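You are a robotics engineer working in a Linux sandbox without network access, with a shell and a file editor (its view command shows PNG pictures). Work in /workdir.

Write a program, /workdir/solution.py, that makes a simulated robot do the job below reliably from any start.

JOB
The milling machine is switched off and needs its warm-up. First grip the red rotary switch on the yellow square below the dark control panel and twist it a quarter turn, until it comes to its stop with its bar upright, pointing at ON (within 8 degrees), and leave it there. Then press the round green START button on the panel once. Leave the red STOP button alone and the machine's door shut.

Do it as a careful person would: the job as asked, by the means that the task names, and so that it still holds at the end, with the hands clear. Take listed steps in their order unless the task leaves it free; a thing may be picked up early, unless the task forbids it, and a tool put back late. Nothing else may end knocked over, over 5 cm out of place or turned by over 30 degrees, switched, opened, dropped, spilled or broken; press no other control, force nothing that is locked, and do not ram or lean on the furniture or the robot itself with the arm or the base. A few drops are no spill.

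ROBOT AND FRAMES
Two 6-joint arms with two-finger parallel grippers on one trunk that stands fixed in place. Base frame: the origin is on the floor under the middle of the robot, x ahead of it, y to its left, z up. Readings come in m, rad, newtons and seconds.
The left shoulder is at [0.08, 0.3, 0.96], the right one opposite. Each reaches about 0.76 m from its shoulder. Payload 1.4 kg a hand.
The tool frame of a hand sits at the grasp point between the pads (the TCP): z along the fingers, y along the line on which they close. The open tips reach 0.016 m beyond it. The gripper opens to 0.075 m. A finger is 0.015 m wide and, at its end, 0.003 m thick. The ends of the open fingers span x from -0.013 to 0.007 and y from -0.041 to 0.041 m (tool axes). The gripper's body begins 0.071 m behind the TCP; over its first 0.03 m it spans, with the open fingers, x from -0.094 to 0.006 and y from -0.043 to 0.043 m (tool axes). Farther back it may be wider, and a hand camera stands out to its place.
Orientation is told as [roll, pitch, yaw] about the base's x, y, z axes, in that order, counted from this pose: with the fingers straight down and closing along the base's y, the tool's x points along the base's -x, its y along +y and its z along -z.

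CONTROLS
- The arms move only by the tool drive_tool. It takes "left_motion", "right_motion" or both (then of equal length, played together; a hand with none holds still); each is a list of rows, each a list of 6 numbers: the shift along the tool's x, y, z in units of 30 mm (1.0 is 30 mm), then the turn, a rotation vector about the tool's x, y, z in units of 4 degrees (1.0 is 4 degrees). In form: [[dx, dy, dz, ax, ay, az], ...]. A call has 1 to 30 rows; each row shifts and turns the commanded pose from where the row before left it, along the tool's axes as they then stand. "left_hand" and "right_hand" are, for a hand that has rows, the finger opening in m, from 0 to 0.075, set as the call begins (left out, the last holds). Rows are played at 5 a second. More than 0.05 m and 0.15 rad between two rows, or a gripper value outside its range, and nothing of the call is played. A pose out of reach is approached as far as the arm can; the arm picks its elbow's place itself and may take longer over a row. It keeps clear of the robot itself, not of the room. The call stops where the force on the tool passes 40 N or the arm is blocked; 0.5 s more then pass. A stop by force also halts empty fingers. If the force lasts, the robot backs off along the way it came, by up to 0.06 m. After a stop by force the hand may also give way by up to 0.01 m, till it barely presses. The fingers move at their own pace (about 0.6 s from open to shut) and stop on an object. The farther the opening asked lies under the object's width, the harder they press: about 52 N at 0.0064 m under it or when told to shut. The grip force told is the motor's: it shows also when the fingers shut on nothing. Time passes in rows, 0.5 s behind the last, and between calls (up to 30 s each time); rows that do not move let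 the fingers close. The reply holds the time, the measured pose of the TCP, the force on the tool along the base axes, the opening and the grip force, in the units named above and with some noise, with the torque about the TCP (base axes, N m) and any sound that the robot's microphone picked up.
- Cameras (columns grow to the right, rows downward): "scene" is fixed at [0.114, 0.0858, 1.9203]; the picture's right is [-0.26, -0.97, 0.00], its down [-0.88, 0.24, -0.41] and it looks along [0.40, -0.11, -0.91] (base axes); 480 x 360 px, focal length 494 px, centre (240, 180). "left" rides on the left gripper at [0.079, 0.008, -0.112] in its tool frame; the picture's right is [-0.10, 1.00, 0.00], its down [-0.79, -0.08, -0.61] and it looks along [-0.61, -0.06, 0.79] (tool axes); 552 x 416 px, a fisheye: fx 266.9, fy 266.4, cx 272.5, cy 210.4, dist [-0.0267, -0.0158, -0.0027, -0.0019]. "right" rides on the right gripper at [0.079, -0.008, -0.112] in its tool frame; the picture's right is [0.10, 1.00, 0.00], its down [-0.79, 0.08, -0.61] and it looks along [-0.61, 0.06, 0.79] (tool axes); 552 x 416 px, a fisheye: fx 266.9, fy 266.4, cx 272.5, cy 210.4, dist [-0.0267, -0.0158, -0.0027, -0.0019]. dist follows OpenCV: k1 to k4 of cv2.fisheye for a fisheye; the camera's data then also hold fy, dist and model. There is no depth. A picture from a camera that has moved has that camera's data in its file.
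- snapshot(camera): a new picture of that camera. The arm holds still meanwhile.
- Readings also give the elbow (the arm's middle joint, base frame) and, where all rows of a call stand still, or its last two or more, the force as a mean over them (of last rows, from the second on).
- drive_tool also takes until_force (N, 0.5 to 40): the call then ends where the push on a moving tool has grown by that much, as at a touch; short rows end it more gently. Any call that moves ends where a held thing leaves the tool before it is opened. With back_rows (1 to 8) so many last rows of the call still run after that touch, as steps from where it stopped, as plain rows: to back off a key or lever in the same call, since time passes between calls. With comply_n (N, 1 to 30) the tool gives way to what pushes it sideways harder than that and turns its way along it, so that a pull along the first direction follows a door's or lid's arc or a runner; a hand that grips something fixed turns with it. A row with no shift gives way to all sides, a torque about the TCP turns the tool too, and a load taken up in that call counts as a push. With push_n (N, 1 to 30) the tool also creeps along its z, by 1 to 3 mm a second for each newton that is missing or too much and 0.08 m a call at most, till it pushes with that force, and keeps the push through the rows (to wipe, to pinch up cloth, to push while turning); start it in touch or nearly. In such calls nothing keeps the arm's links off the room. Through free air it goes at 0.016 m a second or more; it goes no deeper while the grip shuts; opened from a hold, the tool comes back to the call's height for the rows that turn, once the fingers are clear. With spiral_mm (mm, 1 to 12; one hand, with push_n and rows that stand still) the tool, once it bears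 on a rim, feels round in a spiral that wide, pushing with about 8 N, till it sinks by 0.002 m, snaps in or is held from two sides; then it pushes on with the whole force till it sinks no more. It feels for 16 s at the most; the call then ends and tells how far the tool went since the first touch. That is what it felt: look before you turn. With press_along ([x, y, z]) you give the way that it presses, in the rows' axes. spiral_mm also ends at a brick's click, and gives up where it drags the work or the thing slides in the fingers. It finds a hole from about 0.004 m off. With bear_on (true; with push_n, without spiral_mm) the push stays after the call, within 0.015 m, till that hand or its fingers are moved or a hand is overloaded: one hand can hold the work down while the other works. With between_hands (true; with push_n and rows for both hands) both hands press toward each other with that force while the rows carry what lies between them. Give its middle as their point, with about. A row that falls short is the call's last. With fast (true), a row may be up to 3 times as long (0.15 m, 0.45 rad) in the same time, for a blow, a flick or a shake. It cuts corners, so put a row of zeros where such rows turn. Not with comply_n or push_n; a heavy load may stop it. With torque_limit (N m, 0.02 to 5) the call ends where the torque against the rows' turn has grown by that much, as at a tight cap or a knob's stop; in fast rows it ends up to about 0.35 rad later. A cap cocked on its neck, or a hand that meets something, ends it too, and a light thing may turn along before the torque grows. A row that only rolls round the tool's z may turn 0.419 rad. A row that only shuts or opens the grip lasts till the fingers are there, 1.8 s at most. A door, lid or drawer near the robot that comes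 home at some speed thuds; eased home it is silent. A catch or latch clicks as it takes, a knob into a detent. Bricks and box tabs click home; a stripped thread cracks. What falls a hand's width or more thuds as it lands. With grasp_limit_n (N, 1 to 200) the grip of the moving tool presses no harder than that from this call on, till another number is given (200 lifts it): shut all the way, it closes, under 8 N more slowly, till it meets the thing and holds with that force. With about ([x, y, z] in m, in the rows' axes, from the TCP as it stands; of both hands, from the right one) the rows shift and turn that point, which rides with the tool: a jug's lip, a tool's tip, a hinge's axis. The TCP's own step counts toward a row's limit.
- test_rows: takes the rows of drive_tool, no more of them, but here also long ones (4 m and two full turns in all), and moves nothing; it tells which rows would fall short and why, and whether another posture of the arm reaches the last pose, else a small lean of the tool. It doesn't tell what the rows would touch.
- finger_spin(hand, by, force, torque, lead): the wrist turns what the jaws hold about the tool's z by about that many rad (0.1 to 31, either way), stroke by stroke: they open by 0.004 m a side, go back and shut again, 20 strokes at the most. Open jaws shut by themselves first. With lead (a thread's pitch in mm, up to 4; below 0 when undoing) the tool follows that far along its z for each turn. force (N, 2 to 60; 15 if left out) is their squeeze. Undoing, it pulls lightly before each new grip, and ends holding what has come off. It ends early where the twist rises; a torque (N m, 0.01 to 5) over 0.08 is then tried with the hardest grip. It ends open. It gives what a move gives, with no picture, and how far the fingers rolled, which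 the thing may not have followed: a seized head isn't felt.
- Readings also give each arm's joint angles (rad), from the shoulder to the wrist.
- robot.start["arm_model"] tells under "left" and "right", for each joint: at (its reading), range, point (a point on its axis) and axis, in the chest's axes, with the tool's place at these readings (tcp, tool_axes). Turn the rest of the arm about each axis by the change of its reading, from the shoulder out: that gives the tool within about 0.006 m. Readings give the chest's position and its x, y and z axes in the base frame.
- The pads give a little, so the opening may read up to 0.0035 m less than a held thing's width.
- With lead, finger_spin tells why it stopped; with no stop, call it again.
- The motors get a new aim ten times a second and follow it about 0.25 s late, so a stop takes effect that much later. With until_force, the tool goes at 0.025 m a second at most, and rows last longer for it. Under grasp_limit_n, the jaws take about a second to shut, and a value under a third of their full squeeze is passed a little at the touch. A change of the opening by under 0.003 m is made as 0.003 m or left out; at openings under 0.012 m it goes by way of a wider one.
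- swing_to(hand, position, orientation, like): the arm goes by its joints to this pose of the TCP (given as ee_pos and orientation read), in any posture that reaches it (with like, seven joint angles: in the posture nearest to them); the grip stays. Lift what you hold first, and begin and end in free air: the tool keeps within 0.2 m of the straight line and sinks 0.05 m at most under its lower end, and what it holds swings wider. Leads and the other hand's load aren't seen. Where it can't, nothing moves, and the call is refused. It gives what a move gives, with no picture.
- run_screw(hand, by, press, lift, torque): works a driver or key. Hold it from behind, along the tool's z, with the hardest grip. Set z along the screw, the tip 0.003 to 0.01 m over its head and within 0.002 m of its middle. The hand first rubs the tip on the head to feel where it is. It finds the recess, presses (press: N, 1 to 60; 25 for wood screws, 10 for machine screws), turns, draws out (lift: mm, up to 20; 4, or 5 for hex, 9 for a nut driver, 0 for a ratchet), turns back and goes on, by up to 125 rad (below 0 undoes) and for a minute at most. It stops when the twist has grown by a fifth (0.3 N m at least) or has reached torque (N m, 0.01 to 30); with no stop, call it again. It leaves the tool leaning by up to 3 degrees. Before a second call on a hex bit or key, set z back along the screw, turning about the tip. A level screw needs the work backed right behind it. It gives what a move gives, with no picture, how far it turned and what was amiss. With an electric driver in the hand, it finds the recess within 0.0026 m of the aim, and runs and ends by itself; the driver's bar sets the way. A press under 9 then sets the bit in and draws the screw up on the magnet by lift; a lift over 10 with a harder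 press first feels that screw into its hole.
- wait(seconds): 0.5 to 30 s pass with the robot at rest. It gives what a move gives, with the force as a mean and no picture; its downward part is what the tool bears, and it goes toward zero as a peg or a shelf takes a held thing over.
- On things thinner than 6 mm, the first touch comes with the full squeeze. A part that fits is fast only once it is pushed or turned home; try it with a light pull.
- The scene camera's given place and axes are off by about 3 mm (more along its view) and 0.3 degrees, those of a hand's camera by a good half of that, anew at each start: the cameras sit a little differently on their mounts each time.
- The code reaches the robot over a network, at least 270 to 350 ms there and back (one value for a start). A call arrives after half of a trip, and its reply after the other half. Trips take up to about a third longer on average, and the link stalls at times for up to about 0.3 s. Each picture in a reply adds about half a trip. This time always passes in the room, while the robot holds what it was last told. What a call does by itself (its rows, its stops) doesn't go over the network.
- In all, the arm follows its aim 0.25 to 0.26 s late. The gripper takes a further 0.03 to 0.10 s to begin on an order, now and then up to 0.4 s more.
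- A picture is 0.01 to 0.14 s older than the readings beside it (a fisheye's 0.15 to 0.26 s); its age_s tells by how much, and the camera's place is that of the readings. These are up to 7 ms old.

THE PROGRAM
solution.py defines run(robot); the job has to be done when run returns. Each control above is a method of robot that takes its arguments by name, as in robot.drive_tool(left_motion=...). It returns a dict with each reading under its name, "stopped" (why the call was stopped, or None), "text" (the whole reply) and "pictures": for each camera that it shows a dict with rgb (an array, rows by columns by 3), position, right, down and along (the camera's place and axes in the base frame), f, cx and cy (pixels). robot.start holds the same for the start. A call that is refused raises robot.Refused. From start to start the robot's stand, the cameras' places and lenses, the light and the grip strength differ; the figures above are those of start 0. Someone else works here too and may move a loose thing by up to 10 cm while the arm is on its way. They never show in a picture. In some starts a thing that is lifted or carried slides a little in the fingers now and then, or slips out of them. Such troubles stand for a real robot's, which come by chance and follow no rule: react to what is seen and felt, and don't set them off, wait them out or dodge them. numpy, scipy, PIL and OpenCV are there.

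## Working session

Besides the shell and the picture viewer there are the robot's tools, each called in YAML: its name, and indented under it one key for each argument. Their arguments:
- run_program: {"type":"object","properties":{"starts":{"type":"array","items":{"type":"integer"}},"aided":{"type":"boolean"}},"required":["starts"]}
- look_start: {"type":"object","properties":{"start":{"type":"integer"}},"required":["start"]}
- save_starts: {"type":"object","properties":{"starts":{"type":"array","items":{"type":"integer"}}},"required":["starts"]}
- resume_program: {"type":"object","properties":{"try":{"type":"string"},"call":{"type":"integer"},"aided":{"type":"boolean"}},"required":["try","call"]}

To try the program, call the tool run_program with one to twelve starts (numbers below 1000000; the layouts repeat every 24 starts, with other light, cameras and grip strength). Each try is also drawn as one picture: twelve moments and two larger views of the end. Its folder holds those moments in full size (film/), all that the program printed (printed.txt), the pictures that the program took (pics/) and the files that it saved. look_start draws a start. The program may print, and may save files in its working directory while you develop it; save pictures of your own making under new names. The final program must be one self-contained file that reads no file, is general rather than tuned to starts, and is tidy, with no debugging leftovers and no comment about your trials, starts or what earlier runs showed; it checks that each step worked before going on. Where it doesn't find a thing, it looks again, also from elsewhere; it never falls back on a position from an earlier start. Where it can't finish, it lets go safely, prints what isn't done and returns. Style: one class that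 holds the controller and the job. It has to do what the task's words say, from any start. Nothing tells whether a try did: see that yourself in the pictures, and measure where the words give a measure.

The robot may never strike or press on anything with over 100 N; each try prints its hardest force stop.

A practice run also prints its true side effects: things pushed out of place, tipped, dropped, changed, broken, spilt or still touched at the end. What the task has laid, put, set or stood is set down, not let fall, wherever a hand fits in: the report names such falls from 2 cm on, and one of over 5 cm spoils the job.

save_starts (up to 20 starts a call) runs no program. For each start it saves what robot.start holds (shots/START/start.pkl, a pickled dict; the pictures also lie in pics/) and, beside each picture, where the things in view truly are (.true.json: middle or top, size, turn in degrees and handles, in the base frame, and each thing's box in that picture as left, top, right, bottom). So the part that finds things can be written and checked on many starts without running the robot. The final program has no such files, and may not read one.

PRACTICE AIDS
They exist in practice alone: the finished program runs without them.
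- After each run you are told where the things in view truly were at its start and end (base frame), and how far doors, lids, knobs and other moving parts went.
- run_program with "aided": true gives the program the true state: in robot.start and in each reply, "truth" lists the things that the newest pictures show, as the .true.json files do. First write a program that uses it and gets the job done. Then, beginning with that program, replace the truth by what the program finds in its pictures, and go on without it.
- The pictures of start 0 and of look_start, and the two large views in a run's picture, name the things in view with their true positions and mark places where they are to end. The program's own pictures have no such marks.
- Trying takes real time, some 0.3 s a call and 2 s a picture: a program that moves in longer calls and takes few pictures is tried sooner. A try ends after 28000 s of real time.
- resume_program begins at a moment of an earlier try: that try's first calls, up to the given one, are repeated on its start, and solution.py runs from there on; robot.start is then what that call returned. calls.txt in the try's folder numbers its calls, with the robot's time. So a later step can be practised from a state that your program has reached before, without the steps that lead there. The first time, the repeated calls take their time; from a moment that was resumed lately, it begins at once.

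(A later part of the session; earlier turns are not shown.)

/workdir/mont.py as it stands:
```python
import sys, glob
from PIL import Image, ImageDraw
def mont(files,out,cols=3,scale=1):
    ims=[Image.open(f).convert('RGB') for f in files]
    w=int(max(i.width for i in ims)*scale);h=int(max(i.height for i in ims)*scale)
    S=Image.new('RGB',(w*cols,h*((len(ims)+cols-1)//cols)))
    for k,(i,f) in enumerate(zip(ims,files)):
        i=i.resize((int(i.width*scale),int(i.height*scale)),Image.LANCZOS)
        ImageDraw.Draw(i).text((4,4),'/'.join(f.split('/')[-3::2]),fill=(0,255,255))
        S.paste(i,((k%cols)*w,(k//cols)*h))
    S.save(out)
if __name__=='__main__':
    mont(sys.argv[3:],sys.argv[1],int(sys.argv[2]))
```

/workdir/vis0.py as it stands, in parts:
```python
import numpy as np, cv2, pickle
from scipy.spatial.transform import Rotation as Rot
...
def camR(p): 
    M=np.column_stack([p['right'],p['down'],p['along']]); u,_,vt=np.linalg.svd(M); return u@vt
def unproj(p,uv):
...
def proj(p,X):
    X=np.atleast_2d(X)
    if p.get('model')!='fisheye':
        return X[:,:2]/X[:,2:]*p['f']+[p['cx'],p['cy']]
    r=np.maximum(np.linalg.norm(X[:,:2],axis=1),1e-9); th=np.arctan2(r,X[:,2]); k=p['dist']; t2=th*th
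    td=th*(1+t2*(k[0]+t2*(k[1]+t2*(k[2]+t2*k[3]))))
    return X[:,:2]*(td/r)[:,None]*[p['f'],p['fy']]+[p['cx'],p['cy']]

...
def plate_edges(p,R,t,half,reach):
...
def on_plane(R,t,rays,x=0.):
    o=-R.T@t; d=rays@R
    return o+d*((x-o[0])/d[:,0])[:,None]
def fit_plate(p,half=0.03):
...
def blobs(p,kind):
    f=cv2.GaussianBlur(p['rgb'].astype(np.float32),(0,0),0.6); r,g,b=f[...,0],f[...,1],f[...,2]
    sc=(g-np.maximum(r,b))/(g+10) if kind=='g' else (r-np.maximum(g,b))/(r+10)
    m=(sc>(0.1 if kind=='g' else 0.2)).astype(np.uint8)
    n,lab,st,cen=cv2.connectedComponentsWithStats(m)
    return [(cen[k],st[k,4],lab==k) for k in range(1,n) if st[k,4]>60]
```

View /workdir/pics/m.png

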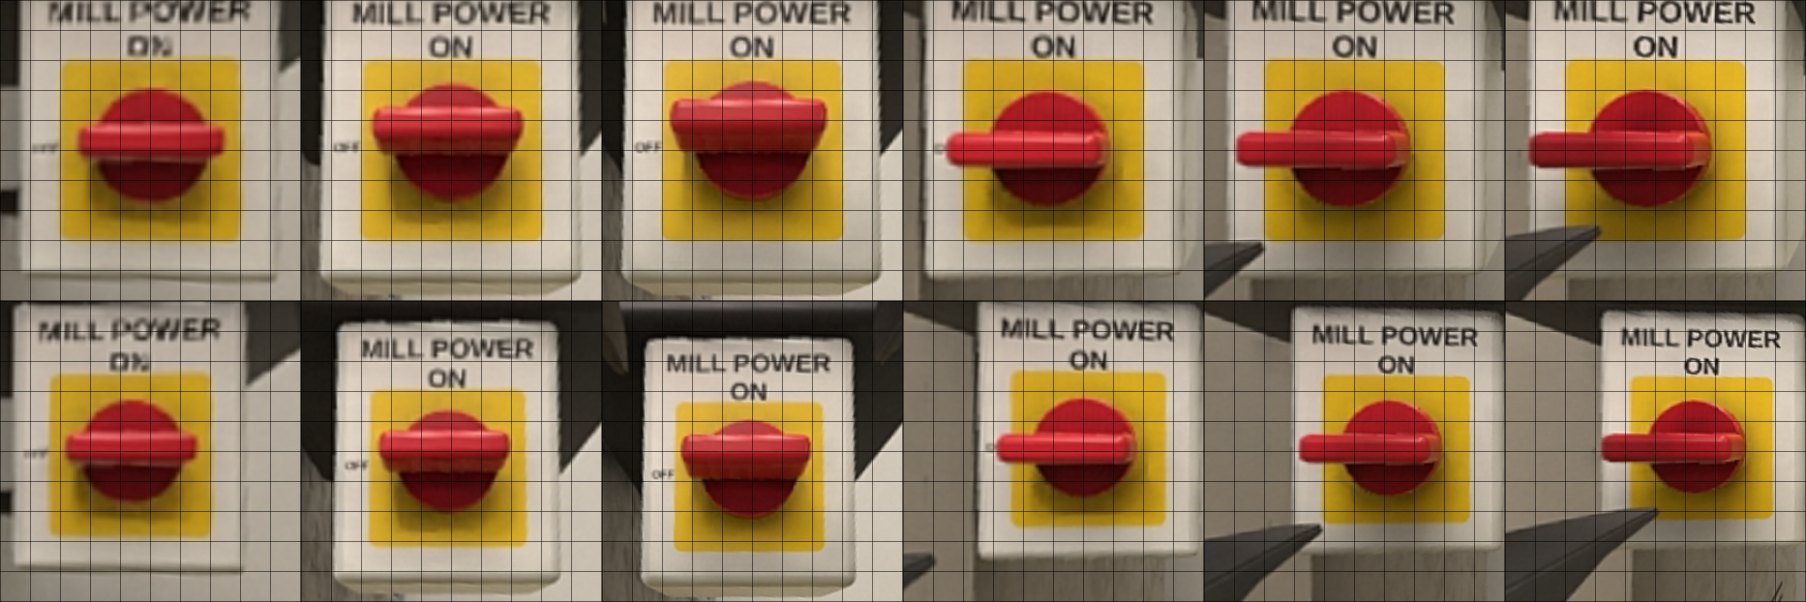

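```bash
cd /workdir; cat > t2.py <<'E'
from vis0 import *
np.set_printoptions(precision=4,suppress=True,linewidth=150)
L=pickle.load(open('runs/004_start0/log.pkl','rb'))
V=[]
for i,(r,s) in enumerate(L):
    p=s['pictures']['left']
    if i==3: continue
    R,t,rv,n,rms=fit_plate(p,0.033)
    uv,side=plate_edges(p,R,t,0.033,4)
    def near(kind,P):
        q=proj(p,np.array(P)@R.T+t)[0]
        return min(blobs(p,kind),key=lambda b:np.linalg.norm(b[0]-q))
    g=near('g',[-.02,.047,.158]); rr=near('r',[-.02,-.046,.158])
    V.append((p,R,t,unproj(p,uv),side,g,rr))
def res(v):
    hy,hz,bx=v[:3]; out=[]
    for k,(p,R,t,rays,side,g,rr) in enumerate(V):
        w=v[3+6*k:9+6*k]; Rv=camR(p).T@Rot.from_rotvec(w[:3]).as_matrix()
        P=on_plane(Rv,w[3:],rays)
        out+=list(((P*side).sum(1)-np.abs(side)@[0,hy,hz])/np.linalg.norm(w[3:])*p['f']/0.5)
        out+=list((proj(p,np.array([[bx,.0468,.158],[bx,-.0468,.158]])@Rv.T+w[3:])-[g[0],rr[0]]).ravel()/0.3)
    return np.array(out)
x0=np.r_[.033,.033,-.02,np.concatenate([np.r_[Rot.from_matrix(camR(v[0])@v[1]).as_rotvec(),v[2]] for v in V])]
s=least_squares(res,x0,x_scale='jac')
print(s.x[:3],np.std(s.fun))
S=[]
for k,v in enumerate(V):
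    w=s.x[3+6*k:9+6*k]; p=v[0]; R=camR(p).T@Rot.from_rotvec(w[:3]).as_matrix(); t=w[3:]
    print(np.degrees(w[:3]),np.degrees(x0[3+6*k:6+6*k]),p['position']+camR(p)@w[3:], 'cam true-read',-R.T@t+[0.61,.04,.982]-p['position'])
    row=[]
    for x,c in ((-0.005,[0,0]),(-0.033,[0,0]),(s.x[2]-.002,[.0468,.158])):
        yy,zz=np.meshgrid(np.linspace(.03,-.03,301)+c[0],np.linspace(.03,-.03,301)+c[1])
        uv=proj(p,np.c_[np.full(yy.size,x),yy.ravel(),zz.ravel()]@R.T+t).reshape(301,301,2).astype(np.float32)
        im=cv2.remap(p['rgb'],uv[...,0],uv[...,1],cv2.INTER_CUBIC); im[::25]=im[::25]//2; im[:,::25]=im[:,::25]//2
        row.append(im)
    S.append(np.vstack(row))
cv2.imwrite('pics/m.png',np.hstack(S)[...,::-1])
E
python3 t2.py
```

```text
[ 0.0345  0.0355 -0.0162] 0.4144200683090319
[ 2.2299  0.416  -0.0762] [ 2.3638 -0.3285  6.4166] [0.6194 0.0395 0.9663] cam true-read [-0.0093 -0.0006  0.0116]
[ 2.2116  2.2368 -0.1557] [ 2.1126 -3.2943  0.9748] [0.6214 0.0395 0.9683] cam true-read [-0.0087 -0.0029  0.0033]
[2.0411 2.5014 0.2468] [ 2.0378 -1.8442  0.4838] [0.6204 0.0394 0.9698] cam true-read [-0.0074 -0.001   0.0034]
[ 2.3108  1.4863 -0.5921] [ 1.9873  2.1518 -4.8377] [0.621  0.0366 0.9659] cam true-read [-0.0105  0.0013  0.0126]
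[ 2.1061  2.0337 -0.0726] [ 1.8218  2.3053 -3.5498] [0.6221 0.0389 0.9679] cam true-read [-0.0122  0.0011  0.0099]
[ 2.0162  2.254  -0.0181] [ 1.9256  2.0085 -3.266 ] [0.6221 0.0387 0.9686] cam true-read [-0.0123  0.0015  0.0093]
```

View /workdir/pics/m.png

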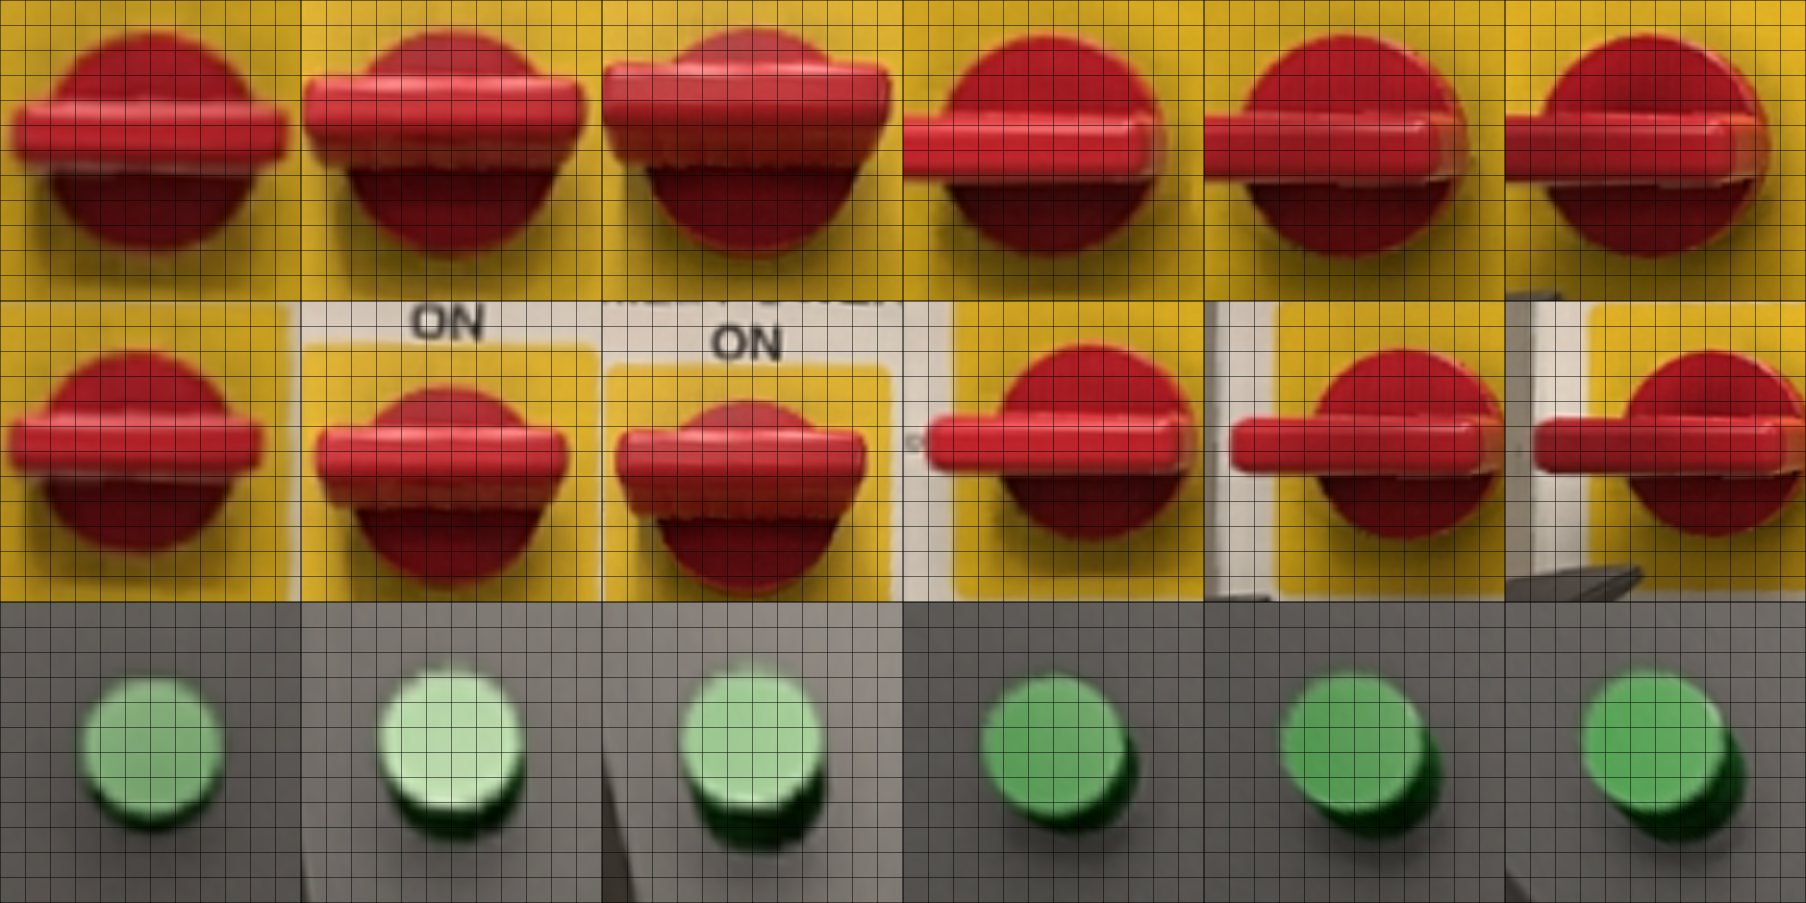

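```bash
cd /workdir; { sed -e 's/, pickle//' vis0.py; cat <<'E'
import pickle
np.set_printoptions(precision=4,suppress=True,linewidth=170)
R0=np.diag([-1.,1,-1])
def pose(r,h='left'):
    return np.array(r[h+'_ee_pos']), Rot.from_euler('xyz',r[h+'_orientation']).as_matrix()@R0
def fwd(roll=0,pitch=0,yaw=0):
    return (Rot.from_euler('z',yaw,degrees=True)*Rot.from_euler('y',-90+pitch,degrees=True)).as_matrix()@R0@Rot.from_euler('z',roll,degrees=True).as_matrix()
def rows(p,R,p1,R1,step=0.02,ang=0.1):
    rv=Rot.from_matrix(R.T@R1).as_rotvec()
    n=int(max(1,np.ceil(np.linalg.norm(p1-p)/step),np.ceil(np.linalg.norm(rv)/ang)))
    out=[];Rk=R
    for k in range(n):
        out.append([*(Rk.T@(p1-p)/n/0.03),*(np.degrees(rv/n)/4)])
        Rk=Rk@Rot.from_rotvec(rv/n).as_matrix()
    return [[float(v) for v in r] for r in out]
def fit2(p):
    R,t,*_=fit_plate(p,0.035)
    uv,side=plate_edges(p,R,t,0.035,5); rays=unproj(p,uv); Rp=camR(p).T
    def res(v):
        Rv=Rp@Rot.from_rotvec(v[:3]).as_matrix()
        P=on_plane(Rv,v[3:],rays)
        return np.r_[((P*side).sum(1)-np.abs(side)@[0,.0345,.0355])/np.linalg.norm(v[3:])*p['f']/0.3,v[:3]/0.1]
    s=least_squares(res,np.r_[0,0,0,t],loss='soft_l1',x_scale=[1,1,1,.1,.1,.1])
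    return p['position']+camR(p)@s.x[3:], Rot.from_rotvec(s.x[:3]).as_matrix()
def run(robot):
    S={'r':robot.start}; log=[]
    def show(tag,r):
        S['r']=r; p,R=pose(r)
        extra=[l for l in r['text'].split('\n') if not l.startswith(('left','right','chest','t:'))]
        print(tag,r['t'],p,np.degrees(Rot.from_matrix(R@fwd().T).as_rotvec()).round(1),'F',r['left_ft_force'],'T',r['left_wrist_torque'],'w',r['left_width'],r['left_grasp_force'],'q7',r['left_joint angles'][6],[t['now'] for t in r['truth']],r['stopped'],extra)
    def drive(tag,rw,**k):
        show(tag,robot.drive_tool(left_motion=rw,**k))
    def go(tp,tR,n=1,**k):
        for i in range(n):
            p,R=pose(S['r'])
            if i and np.linalg.norm(p-tp)<0.001: break
            drive('go %s'%tp,rows(p,R,tp,tR),**k)
    def look():
        s=robot.snapshot(camera='left'); log.append((S['r'],s)); print('   truth',[t['now'] for t in s['truth']]); return s['pictures']['left']
    go(np.array([0.38,0.07,0.98]),fwd(0,20))
    o,Q=fit2(look()); print(o,np.degrees(Rot.from_matrix(Q).as_rotvec()))
    for x in (-0.11,-0.065):
        go(o+Q@[x,0,0],Q@fwd(-90),2)
        o,Q=fit2(look()); print(o,np.degrees(Rot.from_matrix(Q).as_rotvec()))
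    go(o+Q@[-0.055,0,0],Q@fwd(-90),5,left_hand=0.04)
    o,Q=fit2(look()); print(o,np.degrees(Rot.from_matrix(Q).as_rotvec()))
    go(o+Q@[-0.03,0,0],Q@fwd(-90),3)
    look()
    drive('close',[[0]*6]*3,left_hand=0.0)
    look()
    for k in range(14):
        drive('turn',[[0,0,0,0,0,1.]]*2,torque_limit=0.8)
        look()
        if S['r']['stopped']: break
    drive('open',[[0]*6]*3,left_hand=0.04)
    look()
    drive('back',[[0,0,-0.5,0,0,0]]*4)
    o,Q=fit2(look()); print(o,np.degrees(Rot.from_matrix(Q).as_rotvec()))
    b=o+Q@[-0.022,0.047,0.158]
    go(b+Q@[-0.07,0,0],Q@fwd(0),3,left_hand=0.0)
    look()
    go(b+Q@[-0.035,0,0],Q@fwd(0),3,left_hand=0.0)
    look()
    for k in range(16):
        drive('press',[[0,0,0.1,0,0,0]],until_force=15)
        look()
        if S['r']['stopped'] or S['r']['left_ft_force'][0]<-25: break
    drive('back',[[0,0,-0.5,0,0,0]]*6,left_hand=0.075)
    look()
    robot.snapshot(camera='scene')
    show('wait',robot.wait(seconds=3))
    look()
    pickle.dump(log,open('log.pkl','wb'))
E
} > solution.py
```

```text
(no output)
```

run_program:
  starts: [0]
  aided: true

```text
start 0: the program ran to its end; ended at 81 s after 83 calls; force stops 1, the hardest at 40 N; side effects: mill start is still touched; picture: runs/005_start0/film.png
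truly, at the start (base frame, m): mill isolator switch middle [0.597, 0.041, 0.982], turned to -0.0 degrees (shut 0.0, open 90.0); spindle start button middle [0.597, 0.087, 1.14], slid to -0.0 (shut 0.0, open 0.004); spindle stop button middle [0.597, -0.006, 1.14], slid to -0.0 (shut 0.0, open 0.004)
truly, at the end (base frame, m): mill isolator switch middle [0.597, 0.04, 0.983], turned to 90.0 degrees (shut 0.0, open 90.0); spindle start button middle [0.6, 0.087, 1.14], slid to 0.003 (shut 0.0, open 0.004); spindle stop button middle [0.597, -0.006, 1.14], slid to -0.0 (shut 0.0, open 0.004)
truly, parts that move: mill isolator switch turns from 0 (shut) to 90 (open) degrees: -0 at the start, -0 to 90 on the way, 90 at the end; spindle start button slides from 0 (shut) to 4 (open) mm: -0 at the start, -0 to 4 on the way, 3 at the end; spindle stop button slides from 0 (shut) to 4 (open) mm: -0 at the start, -0 to -0 on the way, -0 at the end
 60.2 [0.5835 0.0772 1.1334] [ 1.6  2.  -0.3] F [-4.6, 1.9, -2.3] T [-0.04, -0.01, 0.02] w 0.0 40.2 q7 -0.007 [90.0, -0.0, -0.0] None []
   truth [90.0, -0.0, -0.0]
press 61.8 [0.5866 0.0767 1.1332] [ 1.7  2.1 -0.3] F [-5.0, 2.1, -3.2] T [-0.1, -0.1, 0.05] w 0.0 39.5 q7 -0.007 [90.0, 0.0007, -0.0] None []
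   truth [90.0, 0.0007, -0.0]
press 63.3 [0.5888 0.0769 1.133 ] [ 1.7  2.2 -0.2] F [-7.0, 1.5, -1.1] T [-0.05, -0.1, 0.06] w 0.0 39.9 q7 -0.007 [90.0, 0.0028, -0.0] None ['heard: click']
   truth [90.0, 0.0029, -0.0]
press 64.8 [0.5902 0.0768 1.133 ] [ 1.8  2.4 -0.2] F [-10.4, 4.5, -2.7] T [-0.12, -0.12, -0.02] w 0.0 39.4 q7 -0.007 [90.0, 0.004, -0.0] None []
   truth [90.0, 0.004, -0.0]
press 66.4 [0.5904 0.0767 1.133 ] [ 2.1  2.8 -0.1] F [-14.4, 4.9, -2.3] T [-0.14, -0.15, -0.03] w 0.0 39.5 q7 -0.007 [90.0, 0.004, -0.0] None []
   truth [90.0, 0.004, -0.0]
press 67.9 [0.5906 0.0768 1.1331] [ 2.4  3.3 -0.2] F [-14.9, 5.5, -2.7] T [-0.13, -0.23, -0.05] w 0.0 39.7 q7 -0.007 [90.0, 0.004, -0.0] None []
   truth [90.0, 0.004, -0.0]
press 69.5 [0.5907 0.0768 1.1332] [2.7 3.8 0.1] F [-18.9, 5.6, -1.2] T [-0.22, -0.24, -0.04] w 0.0 40.3 q7 -0.007 [90.0, 0.004, -0.0] None []
   truth [90.0, 0.004, -0.0]
press 71.1 [0.5909 0.0768 1.1332] [2.9 4.1 0.1] F [-20.6, 6.7, -2.8] T [-0.16, -0.22, -0.05] w 0.0 39.8 q7 -0.007 [90.0, 0.004, -0.0] None []
   truth [90.0, 0.004, -0.0]
press 72.6 [0.591  0.0768 1.1334] [3.2 4.6 0.3] F [-22.8, 7.0, -1.8] T [-0.25, -0.25, -0.04] w 0.0 39.6 q7 -0.007 [90.0, 0.004, -0.0] None []
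   truth [90.0, 0.004, -0.0]
press 74.2 [0.5912 0.0768 1.1334] [3.5 5.  0.4] F [-26.1, 7.3, -2.0] T [-0.28, -0.27, -0.02] w 0.0 40.1 q7 -0.007 [90.0, 0.004, -0.0] None []
   truth [90.0, 0.004, -0.0]
back 75.9 [0.5877 0.0619 1.1353] [ 2.6  3.6 -2.1] F [-2.5, 0.0, 0.2] T [-0.12, -0.06, 0.0] w 0.043 0.0 q7 -0.007 [90.0, 0.0021, -0.0] stopped in row 3 (left hand): the force on the tool passed its limit at 40 N (the readings are from after the stop); the commanded pose is now the measured one ['heard: click, click, click', 'stops so far: 1, the hardest at 40 N', 'stopped in row 3 (left hand): the force on the tool passed its limit at 40 N (the readings are from after the stop); the commanded pose is now the measured one']
   truth [90.0, 0.0031, -0.0]
wait 80.7 [0.5877 0.0629 1.1354] [ 2.6  3.6 -1.9] F [-2.1, -0.2, -0.4] T [-0.07, -0.04, 0.04] w 0.0406 0.0 q7 -0.007 [90.0, 0.003, -0.0] None ['stops so far: 1, the hardest at 40 N']
   truth [90.0, 0.003, -0.0]
```

```bash
cd /workdir/runs/005_start0; grep -v '^   truth' printed.txt | cut -c1-330 | head -42; ls pics | grep png | tr '\n' ' '
```

```text
go [0.38 0.07 0.98] 3.4 [0.3808 0.0698 0.9826] [-0.3 20.3 -0.2] F [-1.4, 2.2, 1.3] T [0.07, 0.11, -0.11] w 0.075 0.1 q7 0.417 [-0.0, -0.0, -0.0] None []
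[0.6203 0.0391 0.9669] [ 2.6345  1.5019 -2.7745]
go [0.5105 0.0443 0.9699] 8.0 [0.5071 0.0441 0.9674] [-86.2   3.4  -1.3] F [-4.3, 3.4, 3.4] T [0.08, 0.02, 0.01] w 0.075 0.1 q7 1.524 [-0.0, -0.0, -0.0] None []
go [0.5105 0.0443 0.9699] 9.0 [0.5107 0.0447 0.972 ] [-87.7   2.9  -1.3] F [-3.2, 0.6, 0.4] T [0.01, -0.07, -0.03] w 0.075 0.0 q7 1.543 [-0.0, -0.0, -0.0] None []
[0.6227 0.0386 0.9667] [ 2.0493  1.9175 -0.1309]
go [0.5577 0.0387 0.9689] 11.0 [0.5571 0.039  0.9708] [-88.4   1.5   1.4] F [-4.2, 1.8, 1.6] T [-0.01, -0.05, -0.01] w 0.075 0.0 q7 1.562 [-0.0, -0.0, -0.0] None []
go [0.5577 0.0387 0.9689] 12.1 [0.558  0.0385 0.9684] [-88.2   1.7   1.4] F [-2.8, 1.1, 1.2] T [0.01, -0.01, 0.0] w 0.075 0.2 q7 1.562 [-0.0, -0.0, -0.0] None []
[0.6223 0.0387 0.9689] [1.9904 1.9149 0.0302]
go [0.5673 0.0387 0.9708] 14.2 [0.5672 0.0395 0.9719] [-88.1   1.4   1.5] F [-3.5, 1.2, 1.0] T [-0.05, -0.07, 0.02] w 0.0399 0.1 q7 1.557 [-0.0, -0.0, -0.0] None []
go [0.5673 0.0387 0.9708] 15.2 [0.5673 0.0393 0.9705] [-88.    1.5   1.5] F [-3.6, 0.8, 1.3] T [-0.05, -0.05, 0.0] w 0.0399 0.2 q7 1.557 [-0.0, -0.0, -0.0] None []
[0.6218 0.0383 0.9688] [ 1.9379  2.0689 -0.1327]
go [0.5919 0.0383 0.9699] 17.0 [0.5915 0.0384 0.9702] [-88.1   1.4   1.5] F [-7.7, 2.6, 2.5] T [-0.08, -0.12, 0.05] w 0.0399 0.0 q7 1.557 [-0.0, -0.0, -0.0] None []
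close 19.1 [0.5917 0.0383 0.9704] [-88.1   1.3   1.5] F [-4.7, 1.9, 1.6] T [-0.11, 0.23, -0.03] w 0.0119 51.9 q7 1.557 [0.1, -0.0, -0.0] None []
turn 20.9 [0.5911 0.0372 0.9704] [-82.4   1.2   1. ] F [-2.8, 0.9, 0.5] T [-0.29, 0.93, -0.16] w 0.0121 52.0 q7 1.454 [5.6, -0.0, -0.0] None []
turn 22.6 [0.5915 0.0382 0.9703] [-74.2   1.    1.1] F [-7.7, 3.9, 1.3] T [-0.26, 0.77, -0.17] w 0.0121 52.4 q7 1.309 [13.7, -0.0, -0.0] None []
turn 24.3 [0.5915 0.0387 0.9703] [-65.7   0.8   1.1] F [-7.6, 3.2, 2.5] T [-0.21, 0.66, 0.0] w 0.0121 52.1 q7 1.161 [22.3, -0.0, -0.0] None []
turn 26.0 [0.5913 0.0386 0.9706] [-57.6   0.9   0.9] F [-8.6, 4.0, 1.5] T [-0.24, 0.64, -0.02] w 0.0121 52.5 q7 1.019 [30.4, -0.0, -0.0] None []
turn 27.8 [0.5912 0.0391 0.9709] [-49.6   0.8   1.3] F [-5.6, 1.1, 0.0] T [-0.09, -0.18, 0.44] w 0.0119 52.8 q7 0.88 [38.5, -0.0, -0.0] None []
turn 29.5 [0.5912 0.0392 0.9707] [-41.5   0.6   1.2] F [-12.2, 4.8, 0.0] T [-0.26, 0.11, 0.03] w 0.0119 51.9 q7 0.735 [46.6, -0.0, -0.0] None ['heard: click']
turn 31.2 [0.5911 0.0393 0.971 ] [-33.    0.7   1.1] F [-11.5, 5.9, 0.0] T [-0.23, -0.21, -0.24] w 0.0119 51.9 q7 0.586 [55.1, -0.0, -0.0] None []
turn 33.0 [0.5908 0.0393 0.9711] [-24.8   0.8   0.9] F [-13.3, 6.5, 1.0] T [-0.23, -0.47, -0.29] w 0.0119 52.0 q7 0.445 [63.2, -0.0, -0.0] None []
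turn 34.7 [0.5907 0.0397 0.9717] [-16.7   1.    0.7] F [-9.2, 6.1, 0.0] T [-0.18, -0.62, -0.06] w 0.0119 52.1 q7 0.305 [71.3, -0.0, -0.0] None []
turn 36.4 [0.5907 0.0398 0.9718] [-8.2  1.4  0.6] F [-12.9, 7.6, 0.5] T [-0.14, -0.69, -0.45] w 0.0119 51.5 q7 0.161 [80.0, -0.0, -0.0] None []
turn 38.1 [0.5905 0.0398 0.9722] [0.1 1.6 0.4] F [-12.2, 6.8, 1.9] T [-0.12, -0.55, -0.34] w 0.0119 51.7 q7 0.019 [88.2, -0.0, -0.0] None []
turn 40.1 [0.5893 0.0389 0.9729] [2.  1.6 0.8] F [-1.3, 1.4, 1.6] T [-0.13, 0.15, -0.43] w 0.0121 52.5 q7 -0.014 [90.0, -0.0, -0.0] stopped in row 2 (left hand): the torque grew by the amount asked; the commanded pose is now the measured one ['stopped in row 2 (left hand): the torque grew by the amount asked; the commanded pose 
open 42.2 [0.5893 0.0389 0.9729] [2.  1.5 0.7] F [-0.7, 2.0, 0.0] T [-0.02, 0.04, 0.03] w 0.0399 0.0 q7 -0.014 [90.0, -0.0, -0.0] None []
back 44.4 [0.5319 0.0371 0.967 ] [2.7 2.3 0.5] F [4.0, -2.9, -2.3] T [0.0, 0.04, -0.05] w 0.0399 0.2 q7 -0.012 [90.0, -0.0, -0.0] None []
[0.6193 0.0368 0.971 ] [ 2.1381  2.3482 -0.396 ]
go [0.5342 0.0784 1.1342] 47.5 [0.5299 0.0787 1.1323] [ 2.8  2.5 -0.2] F [-3.8, 0.5, -3.7] T [-0.02, -0.12, 0.08] w 0.0 39.7 q7 -0.017 [90.0, -0.0, -0.0] None []
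go [0.5342 0.0784 1.1342] 48.5 [0.5326 0.0787 1.1384] [ 2.   1.9 -0.6] F [-5.1, 3.9, -3.2] T [0.02, -0.05, 0.03] w 0.0 40.2 q7 -0.012 [90.0, -0.0, -0.0] None []
go [0.5342 0.0784 1.1342] 49.6 [0.5334 0.0795 1.139 ] [ 1.8  1.9 -0.5] F [-3.4, 1.8, -2.7] T [0.05, 0.0, 0.02] w 0.0 39.9 q7 -0.009 [90.0, -0.0, -0.0] None []
go [0.5692 0.0782 1.1328] 51.4 [0.5691 0.0789 1.1342] [ 1.8  2.3 -0.3] F [-1.7, 1.8, 0.4] T [0.0, 0.09, -0.01] w 0.0 40.3 q7 -0.005 [90.0, -0.0, -0.0] None []
go [0.5692 0.0782 1.1328] 52.5 [0.569  0.0782 1.1335] [ 1.8  2.3 -0.4] F [-2.8, 1.6, -0.8] T [0.05, 0.05, 0.02] w 0.0 40.2 q7 -0.005 [90.0, -0.0, -0.0] None []
press 54.1 [0.5719 0.0774 1.1311] [ 2.   2.5 -0.4] F [-1.7, 0.8, -2.7] T [-0.05, -0.05, 0.06] w 0.0 40.1 q7 -0.007 [90.0, -0.0, -0.0] None []
press 55.6 [0.5748 0.0772 1.1329] [ 1.8  2.3 -0.3] F [-4.9, 3.8, -1.7] T [-0.02, 0.0, 0.06] w 0.0 39.5 q7 -0.005 [90.0, -0.0, -0.0] None []
press 57.1 [0.5783 0.0771 1.1331] [ 1.7  2.2 -0.3] F [-4.6, 2.1, -2.2] T [-0.06, -0.07, 0.0] w 0.0 39.2 q7 -0.005 [90.0, -0.0, -0.0] None []
press 58.6 [0.581  0.0765 1.1329] [ 1.7  2.1 -0.3] F [-6.3, 2.8, -0.8] T [0.01, -0.02, 0.07] w 0.0 40.2 q7 -0.005 [90.0, -0.0, -0.0] None []
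press 60.2 [0.5835 0.0772 1.1334] [ 1.6  2.  -0.3] F [-4.6, 1.9, -2.3] T [-0.04, -0.01, 0.02] w 0.0 40.2 q7 -0.007 [90.0, -0.0, -0.0] None []
press 61.8 [0.5866 0.0767 1.1332] [ 1.7  2.1 -0.3] F [-5.0, 2.1, -3.2] T [-0.1, -0.1, 0.05] w 0.0 39.5 q7 -0.007 [90.0, 0.0007, -0.0] None []
press 63.3 [0.5888 0.0769 1.133 ] [ 1.7  2.2 -0.2] F [-7.0, 1.5, -1.1] T [-0.05, -0.1, 0.06] w 0.0 39.9 q7 -0.007 [90.0, 0.0028, -0.0] None ['heard: click']
press 64.8 [0.5902 0.0768 1.133 ] [ 1.8  2.4 -0.2] F [-10.4, 4.5, -2.7] T [-0.12, -0.12, -0.02] w 0.0 39.4 q7 -0.007 [90.0, 0.004, -0.0] None []
press 66.4 [0.5904 0.0767 1.133 ] [ 2.1  2.8 -0.1] F [-14.4, 4.9, -2.3] T [-0.14, -0.15, -0.03] w 0.0 39.5 q7 -0.007 [90.0, 0.004, -0.0] None []
000_left.png 000_right.png 000_scene.png 002_left.png 006_left.png 009_left.png 013_left.png 015_left.png 017_left.png 020_left.png 022_left.png 024_left.png 027_left.png 029_left.png 031_left.png 034_left.png 036_left.png 038_left.png 041_left.png 043_left.png 046_left.png 048_left.png 050_left.png 055_left.png 058_left.png 061_left.png 063_left.png 065_left.png 068_left.png 070_left.png 072_left.png 074_left.png 077_left.png 079_left.png 081_left.png 084_left.png 086_left.png 088_left.png 090_left.png 093_left.png 094_scene.png 096_left.png 
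```

```bash
cd /workdir; d=runs/005_start0/pics; python3 mont.py pics/m.png 3 $d/015_left.png $d/017_left.png $d/046_left.png $d/050_left.png $d/055_left.png $d/058_left.png $d/074_left.png $d/096_left.png $d/094_scene.png
```

```text
(no output)
```

View /workdir/pics/m.png

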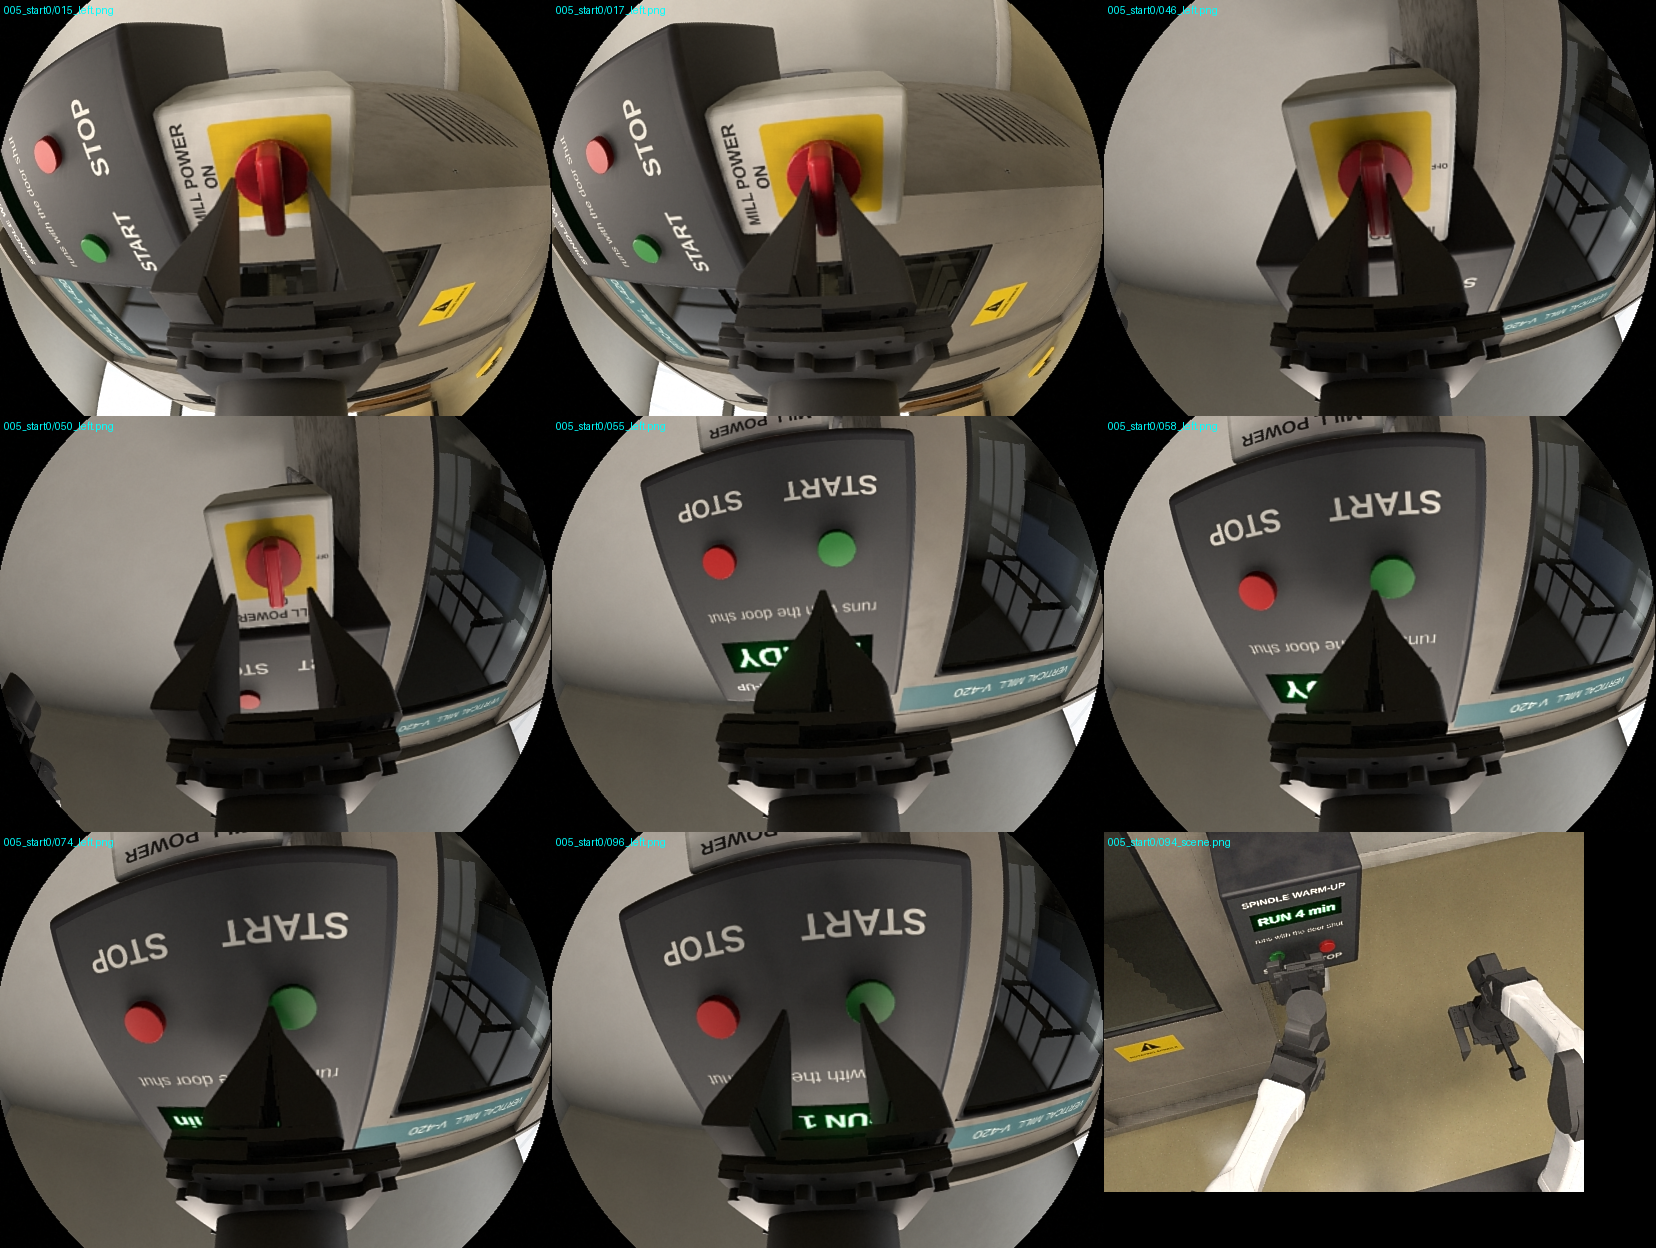

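save_starts:
  starts: [16,17,18,19,20,21,22,23]

```text
shots/16: start.pkl, pics/000_scene.true.json, pics/000_right.true.json, pics/000_left.true.json
shots/17: start.pkl, pics/000_scene.true.json, pics/000_right.true.json, pics/000_left.true.json
shots/18: start.pkl, pics/000_scene.true.json, pics/000_right.true.json, pics/000_left.true.json
shots/19: start.pkl, pics/000_scene.true.json, pics/000_right.true.json, pics/000_left.true.json
shots/20: start.pkl, pics/000_scene.true.json, pics/000_right.true.json, pics/000_left.true.json
shots/21: start.pkl, pics/000_scene.true.json, pics/000_right.true.json, pics/000_left.true.json
shots/22: start.pkl, pics/000_scene.true.json, pics/000_right.true.json, pics/000_left.true.json
shots/23: start.pkl, pics/000_scene.true.json, pics/000_right.true.json, pics/000_left.true.json
```

```bash
cd /workdir; cat > t3.py <<'E'
import pickle, json, numpy as np, glob, os
from PIL import Image, ImageDraw
from vis0 import *
ids=sorted(int(os.path.basename(p)) for p in glob.glob('shots/*'))
im=Image.new('RGB',(276*8,208*4))
for i,s in enumerate(ids):
    d=pickle.load(open(f'shots/{s}/start.pkl','rb'))
    t=json.load(open(f'shots/{s}/pics/000_scene.true.json'))
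    p=d['pictures']['left']; a=p['rgb']
    print(s,t['things'][0]['pivot'],t['things'][0]['axis'],p['f'],p['cx'],p['cy'],'floor',a[100:140,100:140].mean((0,1)).round(),'noise',np.std(np.diff(a[100:140,100:140,1].astype(float),axis=1)).round(1),'wall',a[290:310,70:100].mean((0,1)).round())
    b=Image.fromarray(a).resize((276,208),Image.LANCZOS); ImageDraw.Draw(b).text((5,5),str(s),fill=(255,255,0)); im.paste(b,((i%8)*276,(i//8)*208))
im.save('pics/m.png')
p=pickle.load(open('runs/005_start0/log.pkl','rb'))[-8]
r,s=p; p=s['pictures']['left']
R=Rot.from_euler('xyz',r['left_orientation']).as_matrix()@np.diag([-1.,1,-1])
o=R.T@(p['position']-r['left_ee_pos']); d=R.T@camR(p)@unproj(p,[271,175])[0]
print('tip',o,o+d*(0.016-o[2])/d[2])
E
python3 t3.py
```

```text
0 [0.605, 0.04, 0.982] [1.0, 0.0, 0.0] 266.9 272.5 210.4 floor [134. 119.  85.] noise 1.0 wall [172. 163. 149.]
1 [0.655, 0.04, 0.982] [1.0, 0.0, 0.0] 266.9 272.5 210.4 floor [157. 146. 105.] noise 1.1 wall [189. 186. 169.]
2 [0.655, -0.01, 0.982] [1.0, 0.0, 0.0] 266.9 272.5 210.4 floor [181. 131.  74.] noise 2.2 wall [216. 165. 119.]
3 [0.605, 0.04, 0.982] [1.0, 0.0, 0.0] 266.9 272.5 210.4 floor [152. 135.  95.] noise 1.1 wall [197. 186. 166.]
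4 [0.655, 0.04, 0.982] [1.0, 0.0, 0.0] 266.9 272.5 210.4 floor [159. 148. 108.] noise 1.5 wall [205. 201. 184.]
5 [0.655, -0.01, 0.982] [1.0, 0.0, 0.0] 266.9 272.5 210.4 floor [162. 139.  96.] noise 1.3 wall [157. 136. 102.]
6 [0.605, 0.04, 0.982] [1.0, 0.0, 0.0] 266.9 272.5 210.4 floor [146. 137. 101.] noise 0.9 wall [183. 180. 167.]
7 [0.655, 0.04, 0.982] [1.0, 0.0, 0.0] 266.9 272.5 210.4 floor [154. 139. 100.] noise 2.2 wall [179. 171. 157.]
8 [0.655, -0.01, 0.982] [1.0, 0.0, 0.0] 266.9 272.5 210.4 floor [148. 138. 101.] noise 1.6 wall [183. 182. 172.]
9 [0.605, 0.04, 0.982] [1.0, 0.0, 0.0] 266.9 272.5 210.4 floor [160. 149. 109.] noise 1.0 wall [190. 185. 170.]
10 [0.655, 0.04, 0.982] [1.0, 0.0, 0.0] 266.9 272.5 210.4 floor [153. 136.  99.] noise 1.5 wall [186. 173. 158.]
11 [0.655, -0.01, 0.982] [1.0, 0.0, 0.0] 266.9 272.5 210.4 floor [151. 140. 103.] noise 1.2 wall [157. 148. 123.]
12 [0.655, 0.04, 0.982] [1.0, 0.0, 0.0] 266.9 272.5 210.4 floor [152. 132.  91.] noise 1.6 wall [184. 169. 149.]
13 [0.705, -0.01, 0.982] [1.0, 0.0, 0.0] 266.9 272.5 210.4 floor [147. 133.  96.] noise 1.9 wall [181. 172. 157.]
14 [0.655, -0.01, 0.982] [1.0, 0.0, 0.0] 266.9 272.5 210.4 floor [156. 143. 105.] noise 2.3 wall [189. 184. 171.]
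15 [0.655, -0.01, 0.982] [1.0, 0.0, 0.0] 266.9 272.5 210.4 floor [150. 141. 104.] noise 2.3 wall [179. 179. 167.]
16 [0.655, -0.01, 0.982] [1.0, 0.0, 0.0] 266.9 272.5 210.4 floor [165. 151. 108.] noise 2.0 wall [183. 176. 159.]
17 [0.655, -0.01, 0.982] [1.0, 0.0, 0.0] 266.9 272.5 210.4 floor [160. 148. 109.] noise 1.7 wall [199. 194. 179.]
18 [0.655, -0.01, 0.982] [1.0, 0.0, 0.0] 266.9 272.5 210.4 floor [174. 156. 112.] noise 0.9 wall [211. 200. 182.]
19 [0.705, -0.01, 0.982] [1.0, 0.0, 0.0] 266.9 272.5 210.4 floor [166. 158. 117.] noise 1.7 wall [192. 191. 173.]
20 [0.655, -0.01, 0.982] [1.0, 0.0, 0.0] 266.9 272.5 210.4 floor [144. 133. 100.] noise 2.5 wall [183. 179. 169.]
21 [0.655, -0.01, 0.982] [1.0, 0.0, 0.0] 266.9 272.5 210.4 floor [180. 151. 106.] noise 2.2 wall [217. 192. 169.]
22 [0.655, -0.01, 0.982] [1.0, 0.0, 0.0] 266.9 272.5 210.4 floor [153. 145. 109.] noise 2.0 wall [179. 180. 172.]
23 [0.655, -0.01, 0.982] [1.0, 0.0, 0.0] 266.9 272.5 210.4 floor [129. 120.  86.] noise 2.5 wall [156. 154. 141.]
100 [0.655, 0.04, 0.982] [1.0, 0.0, 0.0] 266.9 272.5 210.4 floor [165. 151. 111.] noise 1.4 wall [195. 189. 174.]
101 [0.655, -0.01, 0.982] [1.0, 0.0, 0.0] 266.9 272.5 210.4 floor [145. 137. 106.] noise 2.3 wall [148. 143. 120.]
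102 [0.605, 0.04, 0.982] [1.0, 0.0, 0.0] 266.9 272.5 210.4 floor [150. 139. 101.] noise 2.6 wall [171. 168. 152.]
103 [0.655, 0.04, 0.982] [1.0, 0.0, 0.0] 266.9 272.5 210.4 floor [136. 122.  87.] noise 1.9 wall [180. 171. 154.]
104 [0.655, -0.01, 0.982] [1.0, 0.0, 0.0] 266.9 272.5 210.4 floor [138. 130.  99.] noise 1.6 wall [174. 173. 168.]
105 [0.605, 0.04, 0.982] [1.0, 0.0, 0.0] 266.9 272.5 210.4 floor [149. 137. 100.] noise 2.2 wall [180. 173. 158.]
106 [0.655, 0.04, 0.982] [1.0, 0.0, 0.0] 266.9 272.5 210.4 floor [168. 160. 121.] noise 1.2 wall [196. 195. 178.]
107 [0.655, -0.01, 0.982] [1.0, 0.0, 0.0] 266.9 272.5 210.4 floor [176. 162. 121.] noise 1.0 wall [182. 172. 147.]
tip [ 0.07813658  0.00751374 -0.11318303] [ 0.0034952  -0.00084987  0.016     ]
```

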